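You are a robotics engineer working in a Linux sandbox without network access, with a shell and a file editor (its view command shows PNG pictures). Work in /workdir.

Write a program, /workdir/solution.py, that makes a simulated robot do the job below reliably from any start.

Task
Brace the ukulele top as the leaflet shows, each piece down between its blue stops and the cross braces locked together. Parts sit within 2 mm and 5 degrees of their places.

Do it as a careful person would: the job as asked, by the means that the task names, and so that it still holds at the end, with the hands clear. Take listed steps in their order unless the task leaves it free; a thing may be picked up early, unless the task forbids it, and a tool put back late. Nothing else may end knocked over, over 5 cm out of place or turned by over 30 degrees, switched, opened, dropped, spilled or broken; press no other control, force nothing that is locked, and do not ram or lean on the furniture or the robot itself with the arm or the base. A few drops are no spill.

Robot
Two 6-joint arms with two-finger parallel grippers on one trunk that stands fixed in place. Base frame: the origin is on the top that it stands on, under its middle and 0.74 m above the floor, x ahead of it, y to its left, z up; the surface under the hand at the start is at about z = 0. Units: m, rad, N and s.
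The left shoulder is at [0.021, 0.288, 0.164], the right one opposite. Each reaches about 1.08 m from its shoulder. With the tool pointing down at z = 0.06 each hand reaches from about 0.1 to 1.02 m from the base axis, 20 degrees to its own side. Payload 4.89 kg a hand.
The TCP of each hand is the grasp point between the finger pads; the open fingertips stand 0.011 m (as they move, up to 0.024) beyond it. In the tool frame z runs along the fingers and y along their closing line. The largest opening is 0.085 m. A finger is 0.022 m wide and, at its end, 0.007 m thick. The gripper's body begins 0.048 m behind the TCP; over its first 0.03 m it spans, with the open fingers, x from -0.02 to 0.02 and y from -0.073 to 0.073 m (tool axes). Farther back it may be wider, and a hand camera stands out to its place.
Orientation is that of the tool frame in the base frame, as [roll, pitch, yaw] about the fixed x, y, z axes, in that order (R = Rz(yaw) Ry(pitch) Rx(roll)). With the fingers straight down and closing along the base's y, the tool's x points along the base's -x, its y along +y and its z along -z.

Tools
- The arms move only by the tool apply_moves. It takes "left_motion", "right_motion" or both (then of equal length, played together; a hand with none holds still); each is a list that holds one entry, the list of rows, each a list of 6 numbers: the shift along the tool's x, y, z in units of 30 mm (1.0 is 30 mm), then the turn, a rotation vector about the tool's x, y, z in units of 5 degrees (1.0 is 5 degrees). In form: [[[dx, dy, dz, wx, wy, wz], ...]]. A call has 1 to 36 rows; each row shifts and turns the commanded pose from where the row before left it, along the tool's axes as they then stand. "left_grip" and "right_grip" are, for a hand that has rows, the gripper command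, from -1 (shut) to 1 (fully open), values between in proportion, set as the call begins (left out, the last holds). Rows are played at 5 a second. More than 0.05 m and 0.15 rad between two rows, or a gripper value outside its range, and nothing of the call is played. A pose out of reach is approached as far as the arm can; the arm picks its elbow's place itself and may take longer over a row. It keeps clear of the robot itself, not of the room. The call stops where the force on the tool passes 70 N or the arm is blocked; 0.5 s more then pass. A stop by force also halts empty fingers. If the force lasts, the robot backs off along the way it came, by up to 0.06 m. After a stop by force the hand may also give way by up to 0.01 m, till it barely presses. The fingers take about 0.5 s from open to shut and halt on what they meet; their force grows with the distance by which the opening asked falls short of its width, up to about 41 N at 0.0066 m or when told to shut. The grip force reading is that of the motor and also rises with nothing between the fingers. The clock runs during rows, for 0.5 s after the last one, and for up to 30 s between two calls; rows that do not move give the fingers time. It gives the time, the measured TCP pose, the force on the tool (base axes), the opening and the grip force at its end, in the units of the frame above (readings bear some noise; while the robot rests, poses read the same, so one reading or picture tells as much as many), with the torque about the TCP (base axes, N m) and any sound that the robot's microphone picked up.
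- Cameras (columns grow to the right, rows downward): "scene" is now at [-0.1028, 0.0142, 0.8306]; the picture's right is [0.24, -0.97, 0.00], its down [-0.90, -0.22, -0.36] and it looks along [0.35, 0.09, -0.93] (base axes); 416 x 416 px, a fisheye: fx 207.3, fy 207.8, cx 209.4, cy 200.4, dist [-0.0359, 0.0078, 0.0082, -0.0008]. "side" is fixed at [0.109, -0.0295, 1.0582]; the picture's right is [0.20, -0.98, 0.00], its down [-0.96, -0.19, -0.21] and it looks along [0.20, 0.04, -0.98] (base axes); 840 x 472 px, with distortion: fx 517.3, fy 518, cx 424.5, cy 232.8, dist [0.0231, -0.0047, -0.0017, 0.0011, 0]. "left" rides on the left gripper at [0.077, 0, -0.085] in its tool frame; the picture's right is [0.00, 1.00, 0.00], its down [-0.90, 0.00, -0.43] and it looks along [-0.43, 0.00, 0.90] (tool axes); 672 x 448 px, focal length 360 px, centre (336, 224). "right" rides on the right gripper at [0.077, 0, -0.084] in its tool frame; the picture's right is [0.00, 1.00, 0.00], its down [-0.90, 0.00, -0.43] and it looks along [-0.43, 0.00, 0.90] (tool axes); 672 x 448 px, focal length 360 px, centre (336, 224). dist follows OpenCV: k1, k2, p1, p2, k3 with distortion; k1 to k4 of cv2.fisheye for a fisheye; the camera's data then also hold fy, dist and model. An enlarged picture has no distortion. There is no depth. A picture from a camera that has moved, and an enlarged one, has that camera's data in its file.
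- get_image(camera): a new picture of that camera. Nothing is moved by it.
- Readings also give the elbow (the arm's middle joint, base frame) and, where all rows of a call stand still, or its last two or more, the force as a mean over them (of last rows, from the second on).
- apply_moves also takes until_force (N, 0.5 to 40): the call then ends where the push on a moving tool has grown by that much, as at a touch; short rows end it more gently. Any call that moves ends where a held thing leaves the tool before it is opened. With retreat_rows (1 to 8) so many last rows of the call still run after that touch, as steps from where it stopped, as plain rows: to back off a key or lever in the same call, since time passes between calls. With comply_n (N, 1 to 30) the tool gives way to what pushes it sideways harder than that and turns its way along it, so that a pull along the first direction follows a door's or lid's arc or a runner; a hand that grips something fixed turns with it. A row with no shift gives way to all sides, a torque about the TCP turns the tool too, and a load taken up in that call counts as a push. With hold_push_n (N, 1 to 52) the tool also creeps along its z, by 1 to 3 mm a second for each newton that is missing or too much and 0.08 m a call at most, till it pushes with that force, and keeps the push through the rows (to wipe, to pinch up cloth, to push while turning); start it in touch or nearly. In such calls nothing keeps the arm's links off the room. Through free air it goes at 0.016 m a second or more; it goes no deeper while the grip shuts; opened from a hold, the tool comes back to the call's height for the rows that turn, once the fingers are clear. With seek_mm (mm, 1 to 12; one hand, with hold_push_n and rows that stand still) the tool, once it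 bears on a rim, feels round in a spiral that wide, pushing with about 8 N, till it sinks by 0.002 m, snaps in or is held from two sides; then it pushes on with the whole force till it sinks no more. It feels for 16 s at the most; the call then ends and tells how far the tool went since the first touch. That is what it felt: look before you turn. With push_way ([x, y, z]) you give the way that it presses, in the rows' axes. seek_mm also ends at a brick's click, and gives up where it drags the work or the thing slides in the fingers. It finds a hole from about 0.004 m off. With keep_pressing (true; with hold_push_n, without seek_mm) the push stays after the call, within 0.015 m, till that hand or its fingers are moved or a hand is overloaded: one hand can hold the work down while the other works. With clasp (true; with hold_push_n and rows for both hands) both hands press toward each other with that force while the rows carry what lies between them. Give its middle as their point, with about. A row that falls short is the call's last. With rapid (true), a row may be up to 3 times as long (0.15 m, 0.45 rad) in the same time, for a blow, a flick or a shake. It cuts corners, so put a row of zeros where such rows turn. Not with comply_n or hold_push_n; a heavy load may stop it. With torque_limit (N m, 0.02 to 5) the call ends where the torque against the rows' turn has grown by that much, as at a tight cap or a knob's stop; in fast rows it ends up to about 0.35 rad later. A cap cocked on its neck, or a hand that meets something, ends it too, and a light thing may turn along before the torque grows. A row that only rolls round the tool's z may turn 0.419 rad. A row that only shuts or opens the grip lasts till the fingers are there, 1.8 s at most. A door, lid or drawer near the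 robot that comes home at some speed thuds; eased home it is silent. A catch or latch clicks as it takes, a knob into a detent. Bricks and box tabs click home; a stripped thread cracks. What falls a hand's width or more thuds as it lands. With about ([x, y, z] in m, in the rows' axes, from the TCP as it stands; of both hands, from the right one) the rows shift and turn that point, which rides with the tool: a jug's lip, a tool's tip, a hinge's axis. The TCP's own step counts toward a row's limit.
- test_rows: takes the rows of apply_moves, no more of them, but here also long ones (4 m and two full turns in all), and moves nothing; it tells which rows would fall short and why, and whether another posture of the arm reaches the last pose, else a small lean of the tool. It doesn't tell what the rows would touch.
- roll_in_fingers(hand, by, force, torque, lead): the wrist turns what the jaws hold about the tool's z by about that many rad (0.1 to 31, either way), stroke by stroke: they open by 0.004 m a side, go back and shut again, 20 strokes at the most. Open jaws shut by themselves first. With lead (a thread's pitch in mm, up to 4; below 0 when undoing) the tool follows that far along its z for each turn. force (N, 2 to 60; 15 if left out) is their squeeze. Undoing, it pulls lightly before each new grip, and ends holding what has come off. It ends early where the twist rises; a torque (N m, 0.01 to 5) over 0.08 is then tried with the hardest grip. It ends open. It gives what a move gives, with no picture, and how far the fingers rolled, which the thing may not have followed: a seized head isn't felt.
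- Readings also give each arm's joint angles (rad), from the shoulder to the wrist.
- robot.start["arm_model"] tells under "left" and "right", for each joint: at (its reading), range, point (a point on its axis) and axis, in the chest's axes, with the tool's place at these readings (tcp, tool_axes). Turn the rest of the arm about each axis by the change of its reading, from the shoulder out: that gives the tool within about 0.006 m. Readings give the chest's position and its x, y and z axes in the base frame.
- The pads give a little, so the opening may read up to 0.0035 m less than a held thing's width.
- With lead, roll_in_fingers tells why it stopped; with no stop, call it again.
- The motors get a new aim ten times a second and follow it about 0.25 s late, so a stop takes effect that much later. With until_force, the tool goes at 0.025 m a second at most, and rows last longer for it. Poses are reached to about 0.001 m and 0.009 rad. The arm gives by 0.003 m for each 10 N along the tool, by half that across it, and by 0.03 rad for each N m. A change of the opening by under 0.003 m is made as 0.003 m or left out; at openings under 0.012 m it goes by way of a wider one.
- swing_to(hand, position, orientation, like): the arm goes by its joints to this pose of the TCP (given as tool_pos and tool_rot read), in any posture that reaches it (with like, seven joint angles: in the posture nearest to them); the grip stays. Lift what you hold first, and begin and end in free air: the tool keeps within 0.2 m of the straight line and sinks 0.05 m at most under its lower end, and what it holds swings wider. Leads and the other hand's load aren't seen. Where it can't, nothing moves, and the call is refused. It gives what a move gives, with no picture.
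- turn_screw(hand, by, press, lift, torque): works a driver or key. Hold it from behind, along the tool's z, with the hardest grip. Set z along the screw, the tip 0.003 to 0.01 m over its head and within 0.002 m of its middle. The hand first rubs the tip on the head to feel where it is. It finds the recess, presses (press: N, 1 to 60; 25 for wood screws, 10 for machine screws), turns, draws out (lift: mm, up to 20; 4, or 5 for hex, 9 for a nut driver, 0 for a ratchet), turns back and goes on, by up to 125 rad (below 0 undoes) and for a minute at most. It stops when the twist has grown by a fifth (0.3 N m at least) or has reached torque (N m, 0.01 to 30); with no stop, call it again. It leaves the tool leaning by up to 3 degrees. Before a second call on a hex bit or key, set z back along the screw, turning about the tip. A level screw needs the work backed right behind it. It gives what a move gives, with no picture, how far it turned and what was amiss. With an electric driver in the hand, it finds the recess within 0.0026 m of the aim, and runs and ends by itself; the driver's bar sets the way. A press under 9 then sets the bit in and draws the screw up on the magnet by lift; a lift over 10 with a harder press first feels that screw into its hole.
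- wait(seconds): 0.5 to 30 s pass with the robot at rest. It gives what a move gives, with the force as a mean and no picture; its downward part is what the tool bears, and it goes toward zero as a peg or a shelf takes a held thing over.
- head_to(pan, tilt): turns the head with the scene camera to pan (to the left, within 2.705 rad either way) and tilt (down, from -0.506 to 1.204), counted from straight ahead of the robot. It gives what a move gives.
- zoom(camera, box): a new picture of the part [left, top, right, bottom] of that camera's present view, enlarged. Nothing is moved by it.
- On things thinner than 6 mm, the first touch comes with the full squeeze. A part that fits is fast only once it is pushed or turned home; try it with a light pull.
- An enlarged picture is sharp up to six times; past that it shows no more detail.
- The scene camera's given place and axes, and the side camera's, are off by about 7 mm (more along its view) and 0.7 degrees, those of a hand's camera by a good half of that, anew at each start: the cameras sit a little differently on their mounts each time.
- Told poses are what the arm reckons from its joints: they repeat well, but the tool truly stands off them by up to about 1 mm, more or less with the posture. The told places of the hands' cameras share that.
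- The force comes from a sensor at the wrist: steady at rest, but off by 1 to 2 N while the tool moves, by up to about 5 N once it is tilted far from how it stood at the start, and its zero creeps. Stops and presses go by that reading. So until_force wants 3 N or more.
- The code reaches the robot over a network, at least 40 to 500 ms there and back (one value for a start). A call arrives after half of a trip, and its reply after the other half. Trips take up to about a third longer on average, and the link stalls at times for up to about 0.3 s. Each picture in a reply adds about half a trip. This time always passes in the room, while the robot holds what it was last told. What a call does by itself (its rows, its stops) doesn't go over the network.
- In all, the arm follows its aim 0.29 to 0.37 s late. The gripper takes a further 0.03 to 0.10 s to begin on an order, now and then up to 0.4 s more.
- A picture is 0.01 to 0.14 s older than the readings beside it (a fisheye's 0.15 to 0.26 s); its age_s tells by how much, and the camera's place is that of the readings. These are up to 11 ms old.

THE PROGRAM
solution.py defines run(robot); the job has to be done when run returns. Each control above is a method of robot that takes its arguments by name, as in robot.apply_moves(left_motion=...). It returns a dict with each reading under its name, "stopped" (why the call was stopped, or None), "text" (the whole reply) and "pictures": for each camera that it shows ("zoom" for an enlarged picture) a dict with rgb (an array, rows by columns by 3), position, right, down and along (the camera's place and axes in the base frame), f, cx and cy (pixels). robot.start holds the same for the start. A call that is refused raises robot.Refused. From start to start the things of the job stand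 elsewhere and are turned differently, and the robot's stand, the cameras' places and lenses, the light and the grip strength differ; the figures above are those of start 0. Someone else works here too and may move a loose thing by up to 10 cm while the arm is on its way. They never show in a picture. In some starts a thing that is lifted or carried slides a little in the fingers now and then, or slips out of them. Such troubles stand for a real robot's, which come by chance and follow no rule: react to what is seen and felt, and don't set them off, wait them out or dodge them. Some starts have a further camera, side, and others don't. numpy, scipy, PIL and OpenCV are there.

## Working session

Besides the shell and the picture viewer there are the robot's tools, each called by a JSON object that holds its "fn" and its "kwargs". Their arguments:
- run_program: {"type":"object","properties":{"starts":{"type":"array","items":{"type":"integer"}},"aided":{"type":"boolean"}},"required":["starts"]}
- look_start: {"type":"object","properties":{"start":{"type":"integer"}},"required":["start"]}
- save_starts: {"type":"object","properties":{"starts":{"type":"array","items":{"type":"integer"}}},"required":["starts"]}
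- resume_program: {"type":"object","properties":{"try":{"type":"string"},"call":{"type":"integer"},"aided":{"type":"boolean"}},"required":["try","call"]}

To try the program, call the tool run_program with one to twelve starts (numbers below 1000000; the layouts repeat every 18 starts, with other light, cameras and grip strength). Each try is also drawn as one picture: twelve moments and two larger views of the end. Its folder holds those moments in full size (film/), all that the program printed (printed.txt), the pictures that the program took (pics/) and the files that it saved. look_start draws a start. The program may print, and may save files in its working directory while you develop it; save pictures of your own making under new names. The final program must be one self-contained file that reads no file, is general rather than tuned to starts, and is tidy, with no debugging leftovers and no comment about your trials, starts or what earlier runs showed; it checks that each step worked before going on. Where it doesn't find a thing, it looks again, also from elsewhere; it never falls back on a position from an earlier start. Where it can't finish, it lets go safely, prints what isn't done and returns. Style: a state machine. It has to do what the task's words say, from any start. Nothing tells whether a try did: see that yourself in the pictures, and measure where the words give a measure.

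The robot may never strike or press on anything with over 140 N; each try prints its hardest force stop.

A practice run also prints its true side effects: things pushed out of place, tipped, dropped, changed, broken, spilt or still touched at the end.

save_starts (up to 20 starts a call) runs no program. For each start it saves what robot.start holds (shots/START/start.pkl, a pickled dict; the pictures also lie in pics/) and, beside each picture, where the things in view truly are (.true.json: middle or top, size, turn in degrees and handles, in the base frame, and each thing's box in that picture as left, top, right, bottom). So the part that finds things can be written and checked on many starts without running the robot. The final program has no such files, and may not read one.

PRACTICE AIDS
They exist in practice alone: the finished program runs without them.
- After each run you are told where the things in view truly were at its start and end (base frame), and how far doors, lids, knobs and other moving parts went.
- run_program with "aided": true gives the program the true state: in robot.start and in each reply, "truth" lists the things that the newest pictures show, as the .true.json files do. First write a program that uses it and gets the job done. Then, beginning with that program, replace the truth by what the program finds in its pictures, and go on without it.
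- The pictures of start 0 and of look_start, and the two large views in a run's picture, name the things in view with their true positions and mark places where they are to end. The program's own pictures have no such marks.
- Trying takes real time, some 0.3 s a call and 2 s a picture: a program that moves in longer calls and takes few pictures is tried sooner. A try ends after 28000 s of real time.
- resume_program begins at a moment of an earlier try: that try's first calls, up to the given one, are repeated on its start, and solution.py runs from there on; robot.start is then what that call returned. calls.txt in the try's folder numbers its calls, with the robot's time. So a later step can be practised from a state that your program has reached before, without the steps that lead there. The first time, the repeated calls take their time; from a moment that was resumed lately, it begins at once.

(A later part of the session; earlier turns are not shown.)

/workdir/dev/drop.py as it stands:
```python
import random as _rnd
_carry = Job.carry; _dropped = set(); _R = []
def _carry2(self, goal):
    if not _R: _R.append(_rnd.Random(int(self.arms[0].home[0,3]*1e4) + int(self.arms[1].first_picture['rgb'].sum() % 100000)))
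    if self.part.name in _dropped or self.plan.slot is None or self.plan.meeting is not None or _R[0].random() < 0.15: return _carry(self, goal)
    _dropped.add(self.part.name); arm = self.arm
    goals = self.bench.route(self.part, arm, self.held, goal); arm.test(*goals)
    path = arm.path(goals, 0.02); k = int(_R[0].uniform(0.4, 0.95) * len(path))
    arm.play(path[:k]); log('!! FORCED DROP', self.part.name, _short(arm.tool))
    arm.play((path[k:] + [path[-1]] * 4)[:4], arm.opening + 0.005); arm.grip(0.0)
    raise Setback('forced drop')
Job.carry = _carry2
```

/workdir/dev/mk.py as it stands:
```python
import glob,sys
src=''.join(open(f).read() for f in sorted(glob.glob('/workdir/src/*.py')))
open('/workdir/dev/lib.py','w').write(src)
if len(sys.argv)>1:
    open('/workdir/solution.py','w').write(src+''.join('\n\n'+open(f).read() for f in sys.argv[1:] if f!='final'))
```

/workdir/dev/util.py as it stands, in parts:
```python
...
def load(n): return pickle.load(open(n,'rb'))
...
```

```bash
cd /workdir && cat src/30* src/35*; cat dev/ev.sh dev/sm.sh dev/tl.sh dev/ed.py; ls runs | tail -12
```

```text
# ---------------------------------------------------------------- seeing

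# For each material the hue (degrees) and the strength of its tint against the grey table,
# as the four corners of a window that rises, holds and falls.
TINTS = {"stop": ((-160, -130, -70, -40), (0.02, 0.2, 0.7, 1.0)),
         "spruce": ((36, 49, 80, 100), (0.05, 0.48, 0.8, 1.0)),
         "mahogany": ((14, 22, 34, 42), (0.15, 0.48, 0.8, 1.0)),
         "rosewood": ((-12, 2, 21, 30), (0.04, 0.24, 0.44, 0.54))}
MOUNT_DOUBT = (3, 3, 7, 0.4, 0.4, 0.4)      # how far a camera may sit off its told place (mm, degrees)
SWAY = 0.15 * DEG                           # how far its aim may differ from posture to posture


class Lens:
    """What is learnt about one hand camera: the error of its mount and the table's tint in it."""

    def __init__(self):
        self.mount, self.tint = pose(), None


class Sight:
    """A hand camera in one place. `own` are the fingers that stand in its way."""

    def __init__(self, picture, lens, own):
        self.lens, self.own = lens, own
        self.f, self.centre = picture["f"], np.array([picture["cx"], picture["cy"]])
        self.size = np.array(picture["rgb"].shape[1::-1])
        self.told = pose(*picture["position"]) @ spanned(picture["right"], picture["down"])

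    @property
    def eye(self):
        return self.told @ self.lens.mount

    def project(self, points):
        d = apply(inverse(self.eye), points)
        return self.centre + self.f * d[..., :2] / np.maximum(d[..., 2:], 0.01)

    def shows(self, points, hiders=NOTHING):
        """Which of the points are in the picture and not hidden."""
        uv, eye = self.project(points), self.eye[:3, 3]
        inside = ((uv > 3) & (uv < self.size - 4)).all(-1)
        return inside & ~self.own.hides(eye, points, 0.0025) & ~hiders.hides(eye, points, 0.001)


class View(Sight):
    """One picture, with a map for each material of how much each pixel looks like it."""

    def __init__(self, picture, lens, own):
        super().__init__(picture, lens, own)
        self.rgb = cv2.GaussianBlur(picture["rgb"].astype(np.float32), (0, 0), 0.7)
        log = np.log(self.rgb + 6)
        tint = log[..., :2] - log[..., 1:]
        if lens.tint is None:
            lens.tint = table_tint(tint)
        red, yellow = np.moveaxis(tint - lens.tint, -1, 0)
        burnt = np.clip((self.rgb - 240) / 12, 0, 1)        # a channel at its limit hides part of the tint
        red, yellow = red + 0.1 * (burnt[..., 0] - burnt[..., 2]), yellow * (1 + 0.6 * burnt[..., 1])
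        hue, strength = np.arctan2(yellow, red) / DEG, np.hypot(yellow, red)
        self.maps = {name: np.float32(np.interp(hue, hues, (0, 1, 1, 0)) * np.interp(strength, strengths, (0, 1, 1, 0)))
                     for name, (hues, strengths) in TINTS.items()}
        light = self.rgb.max(-1)
        shaded = np.clip(4.2 - 10 * light / np.median(light[::4, ::4]), 0, 1) * np.clip(red / 0.08, 0, 1)
        self.maps["rosewood"] = np.float32(np.max([self.maps["rosewood"], shaded, np.clip(2 - light / 20, 0, 1)], 0))
        self.grey = strength < 0.15

    def sample(self, image, uv):
        uv = uv.astype(np.float32)
        flat = uv.reshape(len(uv), -1, 2)
        out = cv2.remap(image, flat, None, cv2.INTER_LINEAR, borderMode=cv2.BORDER_REPLICATE)
        return out.reshape(uv.shape[:-1] + image.shape[2:])

    def plan(self, image, frame, shape, fill=0.0):
        """The image as it lies on the frame's x-y plane, a pixel to the millimetre."""
        K = np.array([[self.f, 0, self.centre[0]], [0, self.f, self.centre[1]], [0, 0, 1]])
        H = K @ (inverse(self.eye) @ frame)[:3, [0, 1, 3]] * [MM, MM, 1]
        return cv2.warpPerspective(image, H, shape, flags=cv2.INTER_LINEAR | cv2.WARP_INVERSE_MAP, borderValue=fill)

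    def covered(self, body):
        """The pixels that the body covers."""
        mask = np.zeros(self.rgb.shape[:2], np.uint8)
        for uv in np.clip(self.project(body.corners), -4000, 4000):
            cv2.fillConvexPoly(mask, cv2.convexHull(np.int32(np.round(uv * 16))), 1, shift=4)
        return mask > 0

    def bare(self, body):
        """Whether there is nothing but table to be seen where the body would be."""
        return self.shows(body.points).all() and self.grey[self.covered(body)].mean() > 0.97

    def outline(self, body, hiders=NOTHING):
        """Points along the visible silhouette of the body, with its outward normals."""
        points, normals = [np.zeros((0, 3))], [np.zeros((0, 2))]
        spacing = 2.5 * math.sqrt(self.f / 360)
        for corners, uv in zip(body.corners, self.project(body.corners)):
            if (uv.max(0) < 0).any() or (uv.min(0) > self.size).any():
                continue
            ring = cv2.convexHull(uv.astype(np.float32), returnPoints=False)[:, 0]
            for i, j in zip(ring, np.roll(ring, -1)):
                along = uv[j] - uv[i]
                length = norm(along)
                if length < 4:
                    continue
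                t = np.linspace(2 / length, 1 - 2 / length, min(40, int(length / spacing) + 1))[:, None]
                points.append(corners[i] + t * (corners[j] - corners[i]))
                normals.append(np.tile([along[1], -along[0]], (len(t), 1)) / length)
        points, normals = np.vstack(points), np.vstack(normals)
        beyond = np.clip(np.round(self.project(points) + 2 * normals), 0, self.size - 1).astype(int)
        keep = self.shows(points, hiders) & ~self.covered(body)[beyond[:, 1], beyond[:, 0]]
        return points[keep], normals[keep]

    def edges(self, material, pixels, normals, reach):
        """How far along its normal from each pixel the material really ends, and how plainly."""
        steps = np.arange(-reach - 2.5, reach + 2.6, 0.5)
        uv = pixels[:, None] + steps[:, None] * normals[:, None]
        rgb, share = self.sample(self.rgb, uv), self.sample(self.maps[material], uv)
        slope = norm(rgb[:, 6:-4] - rgb[:, 4:-6], axis=2)
        drop = np.clip(share[:, :-10] - share[:, 10:], 0, None)
        at = steps[5:-5]
        rows = np.arange(len(pixels))
        inside = np.minimum(share[:, :-10] / 0.75, 1) ** 3
        best = (np.sqrt(slope) * drop * inside * (1 - 0.3 * (at / reach) ** 2)).argmax(1)
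        near = slope * (abs(at - at[best, None]) <= 1.5)
        near = np.clip(near - 0.6 * near.max(1, keepdims=True), 1e-9, None)
        return near @ at / near.sum(1), drop[rows, best]


def table_tint(tint):
    """The commonest of the greyish tints in a picture that is mostly table."""
    tint = tint[::3, ::3].reshape(-1, 2)
    middle = np.median(tint, 0)
    for radius in (0.15, 0.1, 0.07):
        middle = np.median(tint[norm(tint - middle, axis=1) < radius], 0)
    return middle


def fit(views, material, body, guess, doubt, reach, hiders=NOTHING, calibrate=False):
    """Moves a body until its silhouette lies on the material's edges in the views.

    `doubt` tells how far the guess may be off along and about its own axes, in millimetres
    and degrees, and `reach` how far away an edge is first looked for. With `calibrate` the
    camera's mount is fitted too; otherwise views from several places may each be aimed a little amiss.
    Gives the pose and the share of the silhouette that was found on its worst side.
    """
    lens, T, sways = views[0].lens, guess, np.zeros((len(views), 2))
    units = np.array([MM] * 3 + [DEG] * 3)
    swaying = not calibrate and apart(views[0].told, views[-1].told) > 0.01
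    doubts = np.r_[doubt * units, MOUNT_DOUBT * units * calibrate, np.full(sways.size, SWAY * swaying)]
    stiffness = 1 / (doubts + 1e-8) ** 2
    for shrink in (1, 0.6, 0.3, 0.15, 0.15):
        rows, misses, weights, spans = [], [], [], []
        for i, view in enumerate(views):
            eye = view.eye
            scale = view.f / apart(eye, T)
            span = max(2.5, reach * shrink * scale)
            points, normals = view.outline(body.at(T), hiders)
            if not len(points):
                continue
            miss, plain = view.edges(material, view.project(points) + view.f * sways[i], normals, span)
            d = apply(inverse(eye), points)
            pull = np.c_[normals, -(normals * d[:, :2]).sum(1) / d[:, 2]] * view.f / d[:, 2:]
            own = pull @ eye[:3, :3].T @ T[:3, :3]
            sway = np.kron(np.eye(len(views))[i], view.f * normals)
            rows.append(np.hstack([own, np.cross(apply(inverse(T), points), own), -pull, -np.cross(d, pull), sway]))
            misses.append(miss)
            weights.append(np.clip(5 * plain - 0.5, 0, 1))
            spans.append(np.full(len(miss), max(0.6, 0.25 * MM * scale, 0.3 * span - 0.2)))
        if not rows:
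            return guess, 0.0
        J, miss, weight, span = np.vstack(rows), *map(np.concatenate, (misses, weights, spans))
        strayed = np.r_[offset(guess, T), offset(pose(), lens.mount) * calibrate, sways.ravel()]
        step = np.zeros(len(doubts))
        for softness in (4, 2, 1, 1, 1):
            w = weight / (1 + ((miss - J @ step) / (span * softness)) ** 2) / (2 * span) ** 2
            step = np.linalg.solve(J.T * w @ J + np.diag(stiffness), J.T @ (w * miss) - stiffness * strayed)
        T = T @ twist(*step[:6])
        lens.mount = lens.mount @ twist(*step[6:12] * calibrate)
        sways += step[12:].reshape(-1, 2)
    found = (weight > 0.3) & (abs(miss - J @ step) < np.maximum(2, 1.5 * MM * norm(J[:, :3], axis=1)))
    facing = np.round(np.arctan2(J[:, 1], J[:, 0]) / (math.pi / 2)) % 4
    return T, min(found[facing == side].mean() for side in np.unique(facing))


# ---------------------------------------------------------------- finding

BENCH = pose(0.0, -0.6)
BENCH_SHAPE = (850, 1300)
RESTING, LEANING = (5, 5, 0.2, 0.05, 0.05, 5), (8, 8, 8, 8, 8, 5)


def find_board(view, parts):
    """The board's frame from the pattern of its blue stops, or None."""
    frame = raised(BENCH, TOP_HEIGHT + STOP_HEIGHT / 2)
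    blue = np.uint8(view.plan(view.maps["stop"], frame, BENCH_SHAPE) > 0.3)
    _, _, stats, centres = cv2.connectedComponentsWithStats(cv2.dilate(blue, np.ones((3, 3))))
    area = stats[:, cv2.CC_STAT_AREA]
    seen = (centres[(area > 60) & (area < 1200)] * MM + frame[:2, 3]) @ [1, 1j]
    model = np.array([apply(p.place, np.array([s * p.size[0] / 2, 0, 0]))[:2] @ [1, 1j] for p in parts for s in (1, -1)])
    best, found = 7, None
    for (a, b), (p, q) in itertools.product(itertools.combinations(seen, 2), itertools.permutations(model, 2)):
        if abs(a - b) < 0.12 or abs(abs(a - b) - abs(p - q)) > 0.006:
            continue
        turn = np.exp(1j * np.angle((a - b) / (p - q)))
        origin = (a + b - turn * (p + q)) / 2
        misses = abs((origin + turn * model)[:, None] - seen).min(1)
        score = np.clip(1 - (misses / 0.008) ** 2, 0, None).sum()
        if score > best:
            best, found = score, pose(origin.real, origin.imag, TOP_HEIGHT, np.angle(turn))
    return found


def find_footprints(view, material, size, level):
    """Frames at which a box of this size, standing at this level, fills a patch of the material."""
    length, width = np.round(size[:2] / MM).astype(int)
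    share = np.where(view.covered(view.own), np.float32(0.4), view.maps[material])
    foot = np.minimum(*(view.plan(share, raised(BENCH, z), BENCH_SHAPE, 0.4) for z in (level, level + size[2])))
    ground = cv2.morphologyEx(foot, cv2.MORPH_OPEN, np.ones((width + 20, width + 20)))
    foot = (foot - ground) / (1.05 - ground)
    patches = cv2.dilate(np.uint8(foot > 0.45), np.ones((13, 13)))
    _, labels, stats, _ = cv2.connectedComponentsWithStats(patches)
    found = []
    for label, (left, top, w, h, area) in enumerate(stats):
        if label == 0 or area < 0.7 * (length + 12) * (width + 12) or math.hypot(w, h) < length:
            continue
        side = min(500, int(math.hypot(w, h)) + 16)
        middle = BENCH @ pose((left + w / 2) * MM, (top + h / 2) * MM, level)
        for yaw in np.linspace(0, math.pi, max(36, length // 2), endpoint=False):
            frame = middle @ pose(yaw=yaw) @ pose(-side / 2 * MM, -side / 2 * MM)
            warp = (inverse(BENCH) @ frame)[:2, [0, 1, 3]] * [1, 1, 1 / MM]
            patch = cv2.warpAffine(foot, warp, (side, side), flags=cv2.INTER_LINEAR | cv2.WARP_INVERSE_MAP)
            score = box_score(patch, length, width)
            peaks = (score > 0.3) & (score == cv2.dilate(score, np.ones((15, 15))))
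            found += [(score[row, column], frame @ pose(column * MM, row * MM)) for row, column in np.argwhere(peaks)]
    ends = np.array([[-1, 0, 0], [1, 0, 0]]) * (size[0] / 2 + 0.006)
    frames = []
    for _, T in sorted(found, key=lambda f: -f[0]):
        if view.shows(apply(T, ends)).all() and all(apart(T, other) > 0.012 for other in frames):
            frames.append(T)
    return frames[:6]


def box_score(patch, length, width):
    """For each pixel, how well a rectangle centred there is filled inside and clear outside."""
    def both(image, shift, axis):
        return np.roll(image, shift, axis), np.roll(image, -shift, axis)

    end = min(16, length // 3)
    inside = np.minimum(cv2.blur(patch, (length - 2, width - 2)),
                        np.minimum(*both(cv2.blur(patch, (end, width - 2)), (length - end) // 2 - 3, 1)))
    sides = np.maximum(*both(cv2.blur(patch, (length, 3)), width // 2 + 4, 0))
    ends = np.maximum(*both(cv2.blur(patch, (5, width)), length // 2 + 6, 1))
    return inside - 0.8 * np.maximum(sides, ends)


def find_leaflet(view, board):
    """The frame at the middle of the standing leaflet's front edge, or None."""
    white = np.log(view.rgb.min(-1) + 6)
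    white[view.covered(view.own + BOARD.at(board))] = np.nan

    def rise(image, axis):
        step = np.roll(image, -4, axis) - np.roll(image, 4, axis)
        return np.nan_to_num(np.clip(step / 0.15, -1, 1))

    best = (0.35, None)
    for yaw in np.arange(-30, 31) * DEG:
        frame = pose(*board[:2, 3], 0, yaw) @ pose(0.1, -0.5)
        score = cv2.blur(rise(view.plan(white, frame, (450, 1000), np.nan), 1), (5, LEAFLET_WIDTH))
        row, column = np.unravel_index(score.argmax(), score.shape)
        if score[row, column] > best[0]:
            best = (score[row, column], frame @ pose(column * MM, row * MM))
    if best[1] is None:
        return None
    face = best[1] @ twist(y=-0.4, ry=LEAFLET_LEAN - math.pi / 2)
    sides = rise(view.plan(white, face, (280, 800), np.nan), 0).mean(1)
    score = np.minimum(sides[:-LEAFLET_WIDTH], -sides[LEAFLET_WIDTH:])
    return best[1] @ pose(y=(score.argmax() + LEAFLET_WIDTH / 2) * MM - 0.4) if score.max() > 0.25 else None


def fit_part(views, part, T, doubt, reach, hiders, frame=None):
    """Fits the part near the pose T. The doubt counts along the frame's axes, or along level ones."""
    frame = part.level_frame(T) if frame is None else frame
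    inner = inverse(frame) @ T
    frame, support = fit(views, part.wood, part.blank.at(inner), frame, doubt, reach, hiders)
    return frame @ inner, support


def resting_height(part, T, board):
    """The height of the face that the part, in this place, most likely rests on."""
    below = part.blank.at(at_height(T, 0.0))
    if below.clearance(BOARD.at(at_height(board, 0.01))) < 0:
        return TOP_HEIGHT
    return min((0.0, part.foot), key=lambda z: abs(z - part.blank.at(T).points[:, 2].min()))


def sight_part(view, part, board, ruled_out, known, hiders):
    """The likeliest pose of the part in this view, or None.

    It is not looked for at the places ruled out, nor where the known pieces are seen.
    """
    best, found, taken = 0.4, None, np.float32(view.covered(known))
    for lie, level in itertools.product(part.lies(), {0.0, part.foot, TOP_HEIGHT}):
        size = part.extent(lie)
        if part.brace:
            size[2] = BRACE_END * MM
        for frame in find_footprints(view, part.wood, size, level):
            seed, spine = frame @ lie, part.spine(frame @ lie)
            free = view.shows(spine, hiders) * (1 - view.sample(taken, view.project(spine)))
            if free.mean() < 0.6 or any(apart(seed @ part.middle, T) < 0.02 for T in ruled_out):
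                continue
            oddness = 0.1 * (level != resting_height(part, seed, board)) + 0.1 * (lie[2, 2] < 0.5)
            for doubt, reach, odder in ((RESTING, 0.004, 0.0), (LEANING, 0.007, 0.2)):
                T, support = fit_part([view], part, seed, doubt, reach, hiders)
                score = support - oddness - odder - 0.05 * (level < part.foot)
                if score > best:
                    best, found = score, T
    return found


def measure_part(views, part, board, hiders):
    """The part's pose from views of two sides, however it lies, and the support for it."""
    fits = []
    for lie, yaw in itertools.product(part.lies(), (0,) if part.brace else (0, math.pi / 2)):
        T = part.level_frame(part.at) @ pose(z=-part.extent(lie)[2] / 2, yaw=yaw) @ lie
        for reach in (0.012, 0.004):
            T, support = fit_part(views, part, T, LEANING, reach, hiders)
        fits.append((support - 0.2, T, support))
        frame = part.level_frame(T)
        T = frame @ squared(inverse(frame) @ T) @ inverse(part.middle)
        T = raised(T, resting_height(part, T, board) - part.blank.at(T).points[:, 2].min())
        T, support = fit_part(views, part, T, RESTING, 0.004, hiders)
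        fits.append((support - 0.05 * (T[2, 2] < 0.5), T, support))
    return max(fits, key=lambda f: f[0])[1:]


def is_gone(view, part, hiders):
    """Whether the view shows that the part is not where it was."""
    points = part.spine(part.at)
    points = points[view.shows(points, hiders)]
    return len(points) > 5 and view.sample(view.maps[part.wood], view.project(points)).mean() < 0.25


def notch_seen(view, part, T):
    """How plainly the view shows a gap where this part, lying at T, has its notch."""
    gap = box(NOTCH_AT - 3, NOTCH_AT + 3, -4, 4, 0, 16)
    window = view.covered(gap.at(T)) & ~view.covered(part.body.at(T) + view.own)
    window = cv2.erode(np.uint8(window), np.ones((3, 3))) > 0
    return 1 - float(np.quantile(view.maps[part.wood][window], 0.4)) if window.sum() > 20 else 0.0


#!/bin/bash
# key events of runs
for d in "$@"; do echo "--- $d"; grep -E '^!!|touch|pushed|press|END|plan|goal' $d/log.txt | sed -e 's/ cross brace//; s/True //; s/\^180//g' | awk '/goal/{sub(/.*held/,"held"); printf "%s ", $0; next} /pushed|press/{sub(/^ +/,""); sub(/pushed [a-z ]*\[/,"pushed ["); printf " | %s", $0; next} /touch/{sub(/^ +touch/,""); printf "%s", $0; if (1) printf "\n   "; next} {printf "\n%s\n", $0}' | grep -v '^ *$' | cut -c1-200; done
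#!/bin/bash
# summary of a run's log
grep -v '^  #[0-9]* t[0-9]' $1/log.txt | grep -v 'pic v[0-9]* [a-z]*$' | cut -c1-${2:-210}
#!/bin/bash
# timeline from a pattern on: tl.sh run pattern lines
sed -n "/$2/,\$p" runs/$1/log.txt | grep -E '^==|^!!|plan|measure|sight|\|' | grep -v '== recover\|== choose' | sed -e 's/ cross brace//g; s/^  #[0-9]* pic/  /; s/ t[0-9]* call/ c/; s/ cpu[0-9]*//; s/\.0\b//g' | awk '/^==/{printf "\n%s", $2" "$3" "$NF; next} {printf " ;%s", substr($0,3,150)}' | cut -c1-${4:-330} | head -${3:-30}
def sub(f, a, b):
    s = open(f).read(); assert s.count(a) == 1, (f, a, s.count(a))
    open(f, 'w').write(s.replace(a, b))
def between(f, a, b, new):
    s = open(f).read(); i = s.index(a); j = s.index(b, i) if b else len(s)
    open(f, 'w').write(s[:i] + new + s[j:])
H, G, S, R, W, V, F, A, P, J = ('/workdir/src/' + n + '.py' for n in '00_head 10_geometry 15_solid 20_gripper 25_work 30_vision 35_find 40_arm 50_plan 60_job'.split())
020_start8
020_start9
021_start15
022_start15
023_start1
023_start15
023_start16
023_start3
024_start1
024_start15
024_start16
024_start3
```

```bash
cd /workdir && python3 dev/mk.py dev/log.py dev/trace.py dev/drop.py && cat dev/log.py dev/trace.py
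```

```text
import pickle as _pk, os as _os
np.set_printoptions(suppress=True, linewidth=200, precision=2)
_LOG = open('log.txt', 'w'); _N = [0]; _TRUTH = {}
def log(*a):
    print(*a, file=_LOG); _LOG.flush()
def mmdeg(e): return np.r_[e[:3]*1000, np.degrees(e[3:])]
def xyz(T): return np.r_[T[:3,3]*1000, np.degrees(heading(T))]
def f1(v): return '['+' '.join(f'{x:.1f}' for x in v)+']'
class _Spy:
    def __init__(s, robot): s.r = robot; s.calls = 0; s.arms = {}
    def __getattr__(s, k):
        v = getattr(s.r, k)
        if not callable(v) or k == 'Refused': return v
        def f(**kw):
            r = v(**kw); s.calls += 1
            if k in ('get_image', 'zoom'):
                _N[0] += 1; cam = kw['camera']; pic = list(r['pictures'].values())[0]
                _pk.dump({'pic': pic, 'truth': r.get('truth'), 'hand': cam, 'lens': {n: (a.lens.mount, a.lens.tint, a.board) for n, a in s.arms.items()}, 'read': {a: b for a, b in s.last.items() if a not in ('pictures', 'truth')}}, open(f'v{_N[0]:03d}.pkl', 'wb'))
                ch = ''
                for t in r.get('truth') or []:
                    if 'brace' in t['name'] or 'block' in t['name'] or 'plate' in t['name']:
                        key = (t['centre'], t['yaw'], t['tilt'])
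                        if _TRUTH.get(t['name']) != key: ch += f" | {t['name'].replace('ukulele ','')[:5]}{'R' if 'rest' in t['name'] else ''} {key}"
                        _TRUTH[t['name']] = key
                log(f'  #{s.calls} pic v{_N[0]:03d} {cam}{ch}')
            elif k != 'test_rows':
                s.last = r
            return r
        return f

def _resume(robot, k=0):
    st = _pk.load(open(f'/workdir/shots/{k}/start.pkl', 'rb'))
    class Fake: start = st
    arms = []
    for n, s in (('left', 1), ('right', -1)):
        a = Arm(Fake, n, s); a.robot = robot; a.readings = robot.start; arms.append(a)
    robot.arms = {a.name: a for a in arms}; robot.last = robot.start
    return arms

_play = Arm.play
def _play2(self, path, opening=None, **o):
    try: return _play(self, path, opening, **o)
    finally:
        r = self.readings; h = self.name
        snd = [l for l in r['text'].split('\n') if any(w in l for w in ('sound', 'reach', 'thud', 'click'))]
        log(f"  #{self.robot.calls} t{r['time_s']:.0f} {h[0]} {f1(xyz(self.tool))} e{f1(mmdeg(offset(path[-1], self.tool)))} F{f1(r[h+'_wrist_force'])} M{f1(np.array(r[h+'_ft_torque'])*10)} w{r[h+'_grip_width']*1000:.1f} g{r[h+'_grip_force']:.0f}", (r['stopped'] or '')[:60].replace('stopped in ',''), *[x[:150] for x in snd])
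        if norm(r[h+'_wrist_force']) > 14 and 'hold_push_n' not in o: log('!! FORCE', self.robot.calls, h, f1(xyz(self.tool)), f1(r[h+'_wrist_force']))
Arm.play = _play2
import time as _time, traceback as _tb
def _short(v):
    if isinstance(v, np.ndarray) and v.shape == (4, 4): return f1(xyz(v)) + f'^{math.degrees(math.acos(min(1,max(-1,v[2,2])))):.0f}'
    if isinstance(v, (float, np.floating)): return f'{v:.2f}'
    if isinstance(v, tuple): return '(' + ' '.join(map(_short, v)) + ')'
    if isinstance(v, Arm): return v.name
    return str(v)
_fit0 = fit
def fit(views, material, body, guess, doubt, reach, hiders=NOTHING, calibrate=False):
    T, s = _fit0(views, material, body, guess, doubt, reach, hiders, calibrate)
    if not _QUIET[0]: log(f'    fit {material} {f1(mmdeg(offset(guess, T)))} {s:.2f}')
    return T, s
_QUIET = [0]
def _quiet(name, show):
    f = globals()[name]
    def g(*a, **k):
        _QUIET[0] += 1
        try: r = f(*a, **k)
        finally: _QUIET[0] -= 1
        show(a, r); return r
    globals()[name] = g
_quiet('sight_part', lambda a, r: log('   sight', a[1].name, _short(r)))
_quiet('measure_part', lambda a, r: log('   measure', a[1].name, _short(r)))
_quiet('notch_seen', lambda a, r: r > 0.15 and log('   notch', a[1].name, _short(a[2]), _short(r)))
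def _state(name):
    f = getattr(Job, name)
    def g(self):
        log(f'== {name} {self.part.name} t{self.arm.readings["time_s"]:.0f} call{self.robot.calls} cpu{_time.process_time():.0f}')
        try: r = f(self)
        except Setback as e: log('!! SETBACK', self.part.name, name, str(e)[:90]); raise
        if name == 'decide' and self.plan:
            p = self.plan; log('   plan', _short((p.cost, p.first.arm, p.first.grip.pose, p.first.grip.width * 1000, p.last.arm, p.last.grip.pose, p.meeting, p.slot)))
        return r
    g.__name__ = name; setattr(Job, name, g)
for _n in 'survey search study decide drag pick hand_over set_aside seat check inspect recover finish'.split(): _state(_n)
_lu = Job.line_up
def _line_up(self):
    g, p = _lu(self); _G[:] = g, p, self; log('   goal', _short(g), 'held', f1(mmdeg(offset(pose(), self.held @ self.plan.last.grip.pose))))
    _pk.dump({'held': self.held, 'goal': g, 'point': p, 'slot': self.plan.slot, 'part': self.part.name, 'grip': self.plan.last.grip.pose}, open(f'g{_N[0]:03d}.pkl', 'wb')); return g, p
Job.line_up = _line_up; _G = []
def _miss(a):
    g, p, j = _G; return f1((apply(a.tool, p) - apply(g, p)) @ (a.board @ j.part.place)[:3, :3] * 1000) + f' yaw {math.degrees(wrap(heading(a.tool) - heading(g))):.1f}'

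_feel = Arm.feel
def _feel2(self, goal, force, pace=0.005):
    r = _feel(self, goal, force, pace)
    if force == 4: log('   touch', _G[2].part.name, r, _miss(self))
    if force == 8: log('   press', r, f'{(self.tool[2,3]-goal[2,3]-0.005)*1000:.2f}')
    return r
Arm.feel = _feel2
_push = Arm.push
def _push2(self, force):
    _push(self, force); log('   pushed', _G[2].part.name, _miss(self))
Arm.push = _push2
def run(robot):
    robot = _Spy(robot); job = Job(robot); robot.arms = {a.name: a for a in job.arms}; robot.last = robot.start
    job.run()
    log('END', [p.done for p in job.parts], f't{job.arm.readings["time_s"]:.0f} calls{robot.calls} cpu{_time.process_time():.0f}')
```

{"fn": "run_program", "kwargs": {"starts": [16,1,3]}}

```text
start 16: the program ran to its end; ended at 975 s after 416 calls; force stops 0; side effects: none; picture: runs/025_start16/film.png
truly, at the start (base frame, m): lower cross brace middle [0.283, -0.15, 0.008], turned 3.0 degrees; upper cross brace middle [0.264, -0.211, 0.008], turned 15.0 degrees; straight brace middle [0.489, -0.245, 0.008], turned 85.0 degrees; bridge plate middle [0.375, 0.332, 0.012], turned -68.0 degrees; ukulele neck block middle [0.295, 0.295, 0.026], turned 119.0 degrees; ukulele end block middle [0.497, 0.33, 0.029], turned -107.0 degrees; leaflet middle [0.666, 0.023, 0.133], turned -93.0 degrees; wing nut middle [0.418, -0.34, 0.009], turned -54.0 degrees; wing nut middle [0.368, -0.34, 0.009], turned -66.0 degrees; wing nut middle [0.318, -0.34, 0.009], turned -78.0 degrees; bridge plate rest middle [0.375, 0.332, 0.005], turned -68.0 degrees; wing nut middle [0.268, -0.34, 0.009], turned -90.0 degrees
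truly, at the end (base frame, m): lower cross brace middle [0.384, 0.05, 0.029], turned -45.0 degrees; upper cross brace middle [0.351, 0.05, 0.029], turned -135.0 degrees; straight brace middle [0.368, 0.168, 0.028], turned 0.0 degrees; bridge plate middle [0.368, -0.008, 0.023], turned 180.0 degrees; ukulele neck block middle [0.368, 0.21, 0.047], turned -180.0 degrees; ukulele end block middle [0.368, -0.076, 0.05], turned -179.0 degrees; truss rod middle [0.465, -0.57, 0.017], turned -90.0 degrees; drilled fretboard middle [0.528, -0.57, 0.015], turned -90.0 degrees; fretboard rest middle [0.503, -0.57, 0.006], turned -90.0 degrees; leaflet middle [0.447, 0.77, 0.133], turned -90.0 degrees; wing nut middle [0.418, -0.34, 0.009], turned -54.0 degrees; wing nut middle [0.368, -0.34, 0.009], turned -66.0 degrees; bridge plate rest middle [0.375, 0.332, 0.005], turned -68.0 degrees; scrap tray middle [0.253, 0.52, 0.015], turned -90.0 degrees; wing nut middle [0.318, -0.34, 0.009], turned -78.0 degrees; wing nut middle [0.268, -0.34, 0.009], turned -90.0 degrees
bridge plate, seat: forced drop
bridge plate, pick: it does not sit right in the fingers
lower cross brace, seat: forced drop
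upper cross brace, seat: forced drop
straight brace, seat: forced drop
neck block, seat: forced drop
The top is braced.

start 1: the program ran to its end; ended at 1131 s after 519 calls; force stops 0; side effects: none; picture: runs/025_start1/film.png
truly, at the start (base frame, m): lower cross brace middle [0.379, -0.112, 0.008], turned 5.0 degrees; upper cross brace middle [0.332, -0.168, 0.008], turned 10.0 degrees; straight brace middle [0.535, -0.162, 0.008], turned 98.0 degrees; bridge plate middle [0.353, 0.387, 0.012], turned -73.0 degrees; ukulele neck block middle [0.602, 0.281, 0.026], turned -23.0 degrees; ukulele end block middle [0.533, 0.339, 0.029], turned -110.0 degrees; leaflet middle [0.684, 0.02, 0.133], turned -86.0 degrees; wing nut middle [0.418, -0.29, 0.009], turned -54.0 degrees; wing nut middle [0.368, -0.29, 0.009], turned -66.0 degrees; bridge plate rest middle [0.353, 0.387, 0.005], turned -73.0 degrees; wing nut middle [0.318, -0.29, 0.009], turned -78.0 degrees; wing nut middle [0.268, -0.29, 0.009], turned -90.0 degrees
truly, at the end (base frame, m): 
bridge plate, seat: forced drop
lower cross brace, seat: forced drop
lower cross brace, study: its notch is not plain to see
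lower cross brace, pick: the fingers met something
upper cross brace, seat: forced drop
straight brace, seat: forced drop
end block, seat: forced drop
The top is braced.

start 3: the program ran to its end; ended at 1209 s after 551 calls; force stops 0; side effects: none; picture: runs/025_start3/film.png
truly, at the start (base frame, m): lower cross brace middle [0.39, -0.148, 0.008], turned -6.0 degrees; upper cross brace middle [0.334, -0.24, 0.008], turned -159.0 degrees; straight brace middle [0.485, -0.249, 0.008], turned -86.0 degrees; bridge plate middle [0.373, 0.319, 0.012], turned -78.0 degrees; ukulele neck block middle [0.304, 0.305, 0.026], turned -58.0 degrees; ukulele end block middle [0.458, 0.312, 0.029], turned -102.0 degrees; leaflet middle [0.665, 0.026, 0.133], turned -94.0 degrees; wing nut middle [0.418, -0.34, 0.009], turned -54.0 degrees; bridge plate rest middle [0.373, 0.319, 0.005], turned -78.0 degrees; wing nut middle [0.368, -0.34, 0.009], turned -66.0 degrees; wing nut middle [0.318, -0.34, 0.009], turned -78.0 degrees; drilled fretboard middle [0.528, -0.57, 0.015], turned -90.0 degrees; wing nut middle [0.268, -0.34, 0.009], turned -90.0 degrees
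truly, at the end (base frame, m): lower cross brace middle [0.385, 0.05, 0.028], turned -45.0 degrees; upper cross brace middle [0.352, 0.05, 0.029], turned -135.0 degrees; straight brace middle [0.368, 0.168, 0.028], turned 0.0 degrees; bridge plate middle [0.368, -0.008, 0.023], turned 0.0 degrees; ukulele neck block middle [0.368, 0.21, 0.047], turned 180.0 degrees; ukulele end block middle [0.368, -0.076, 0.05], turned 0.0 degrees; truss rod middle [0.465, -0.57, 0.017], turned -90.0 degrees; drilled fretboard middle [0.528, -0.57, 0.015], turned -90.0 degrees; fretboard rest middle [0.503, -0.57, 0.006], turned -90.0 degrees; leaflet middle [0.447, 0.77, 0.133], turned -90.0 degrees; wing nut middle [0.418, -0.34, 0.009], turned -54.0 degrees; wing nut middle [0.368, -0.34, 0.009], turned -66.0 degrees; scrap tray middle [0.253, 0.52, 0.015], turned -90.0 degrees; bridge plate rest middle [0.373, 0.318, 0.005], turned -78.0 degrees; wing nut middle [0.318, -0.34, 0.009], turned -78.0 degrees; wing nut middle [0.268, -0.34, 0.009], turned -90.0 degrees
bridge plate, seat: forced drop
bridge plate, pick: stopped in row 3 (left hand): the held thing left the tool; the commanded pose is now the measured one
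bridge plate, pick: the fingers did not shut on it
bridge plate, pick: it does not sit right in the fingers
lower cross brace, seat: forced drop
upper cross brace, seat: forced drop
upper cross brace, seat: it does not sit right in the fingers
straight brace, seat: forced drop
end block, seat: forced drop
neck block, seat: forced drop
The top is braced.
```

View /workdir/runs/025_start1/film.png

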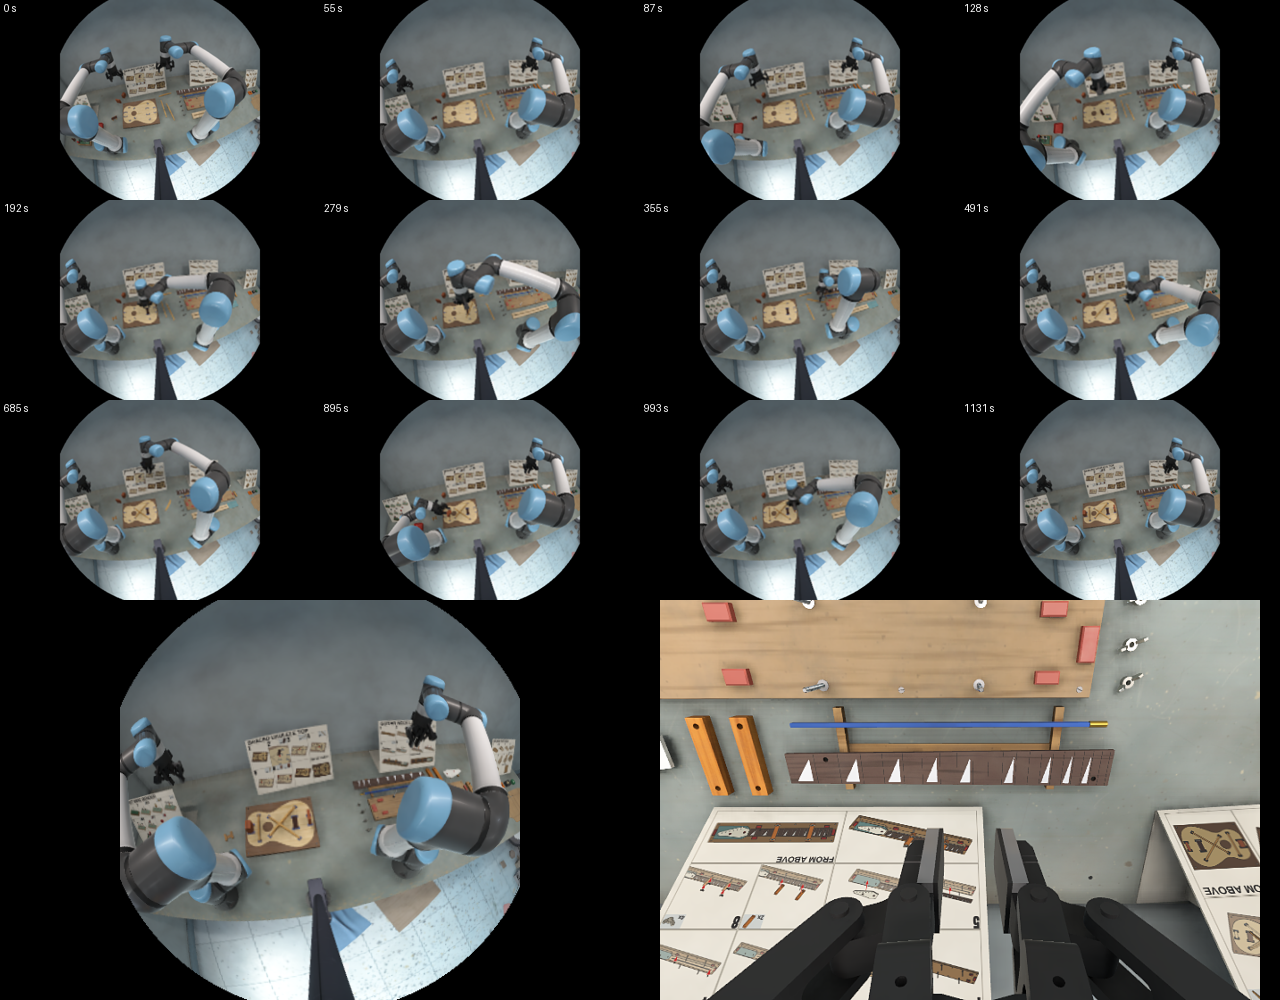

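```bash
cd /workdir && grep -h 'FORCE ' runs/025_*/log.txt; for r in 025_start1 025_start3 025_start16; do tail -1 runs/$r/log.txt; done; bash dev/tl.sh 025_start1 'FORCED DROP end' 60
```

```text
END [True, True, True, True, True, True] t1131 calls519 cpu121
END [True, True, True, True, True, True] t1209 calls551 cpu122
END [True, True, True, True, True, True] t975 calls416 cpu81
 ; FORCED DROP end block [462.4 182.3 113.9 -139.8]^180 ; SETBACK end block seat forced drop
search end c376 ; sight end block [496.9 148.9 27.8 -163.8]^90
study end c379 ; measure end block ([486.1 205.1 27.3 16.4]^90 1.00)
decide end c385 ; plan (0.52 left [0 16.1 29 0]^90 52.00 left [0 16.1 29 0]^90 None None)
pick end c385
set_aside end c392
study end c397 ; measure end block ([487.9 368.2 6.6 174.4]^90 1.00)
decide end c403 ; plan (5.30 left [18 14.9 29 0]^90 58.00 right [-23.9 0 61.9 0]^166 [322.8 219.9 90.1 10.2]^47 None)
pick end c403
hand_over end c410
set_aside end c426
study end c431 ; measure end block ([269.2 -162.7 -0.3 1.4]^0 0.98)
decide end c438 ; plan (0.14 right [0 0 59.9 180]^180 14.00 right [0 0 59.9 180]^180 None [142 0 0 90]^0)
pick end c438
seat end c445
check end c457
study neck c462 ; measure neck block ([603.7 280 -0.4 156.8]^0 1.00)
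decide neck c470 ; plan (4.32 left [23.8 0 55.3 0]^166 28.00 left [23.8 0 55.3 0]^166 None None)
pick neck c470
set_aside neck c477
study neck c482 ; measure neck block ([586.4 334.4 -0.3 88.9]^0 0.99)
decide neck c488 ; plan (0.67 left [0 0 51.6 90]^180 44.00 left [0 0 51.6 90]^180 None [-144 0 0 90]^0)
pick neck c488
seat neck c495
check neck c507
inspect neck c512
finish neck c516
```

```bash
cd /workdir && ls runs/025_start1 | grep -v '^[vg][0-9]' ; ls runs/025_start1/film; ls runs/025_start3/film; tail -5 runs/025_start1/calls.txt | cut -c1-200; cat runs/025_start1/printed.txt; du -sh runs; df -h /workdir | tail -1
```

```text
calls.txt
film
film.png
log.txt
pics
printed.txt
solution.py
00_0s.png
01_55s.png
02_87s.png
03_128s.png
04_192s.png
05_279s.png
06_355s.png
07_491s.png
08_685s.png
09_895s.png
10_993s.png
11_1131s.png
00_0s.png
01_51s.png
02_97s.png
03_134s.png
04_200s.png
05_288s.png
06_403s.png
07_555s.png
08_767s.png
09_898s.png
10_1054s.png
11_1209s.png
515 1122.4 s apply_moves
516 1122.5 s get_image
517 1125.7 s apply_moves
518 1125.8 s test_rows
519 1130.6 s apply_moves
bridge plate, seat: forced drop
lower cross brace, seat: forced drop
lower cross brace, study: its notch is not plain to see
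lower cross brace, pick: the fingers met something
upper cross brace, seat: forced drop
straight brace, seat: forced drop
end block, seat: forced drop
The top is braced.
3.8G	runs
/dev/vda        252G  5.4G   76G   7% /
```

```bash
cd /workdir && ls runs/025_start1/pics | tail -8; python3 - <<'E'
import pickle,glob
from PIL import Image
f=sorted(glob.glob('runs/025_start1/v*.pkl'))[-1]
v=pickle.load(open(f,'rb')); print(f, v['truth'] is None)
Image.fromarray(v['pic']['rgb']).resize((1344,896)).save('view/last1.png')
E
```

```text
547_left.json
547_left.png
550_left.json
550_left.png
565_left.json
565_left.png
569_left.json
569_left.png
runs/025_start1/v114.pkl True
```

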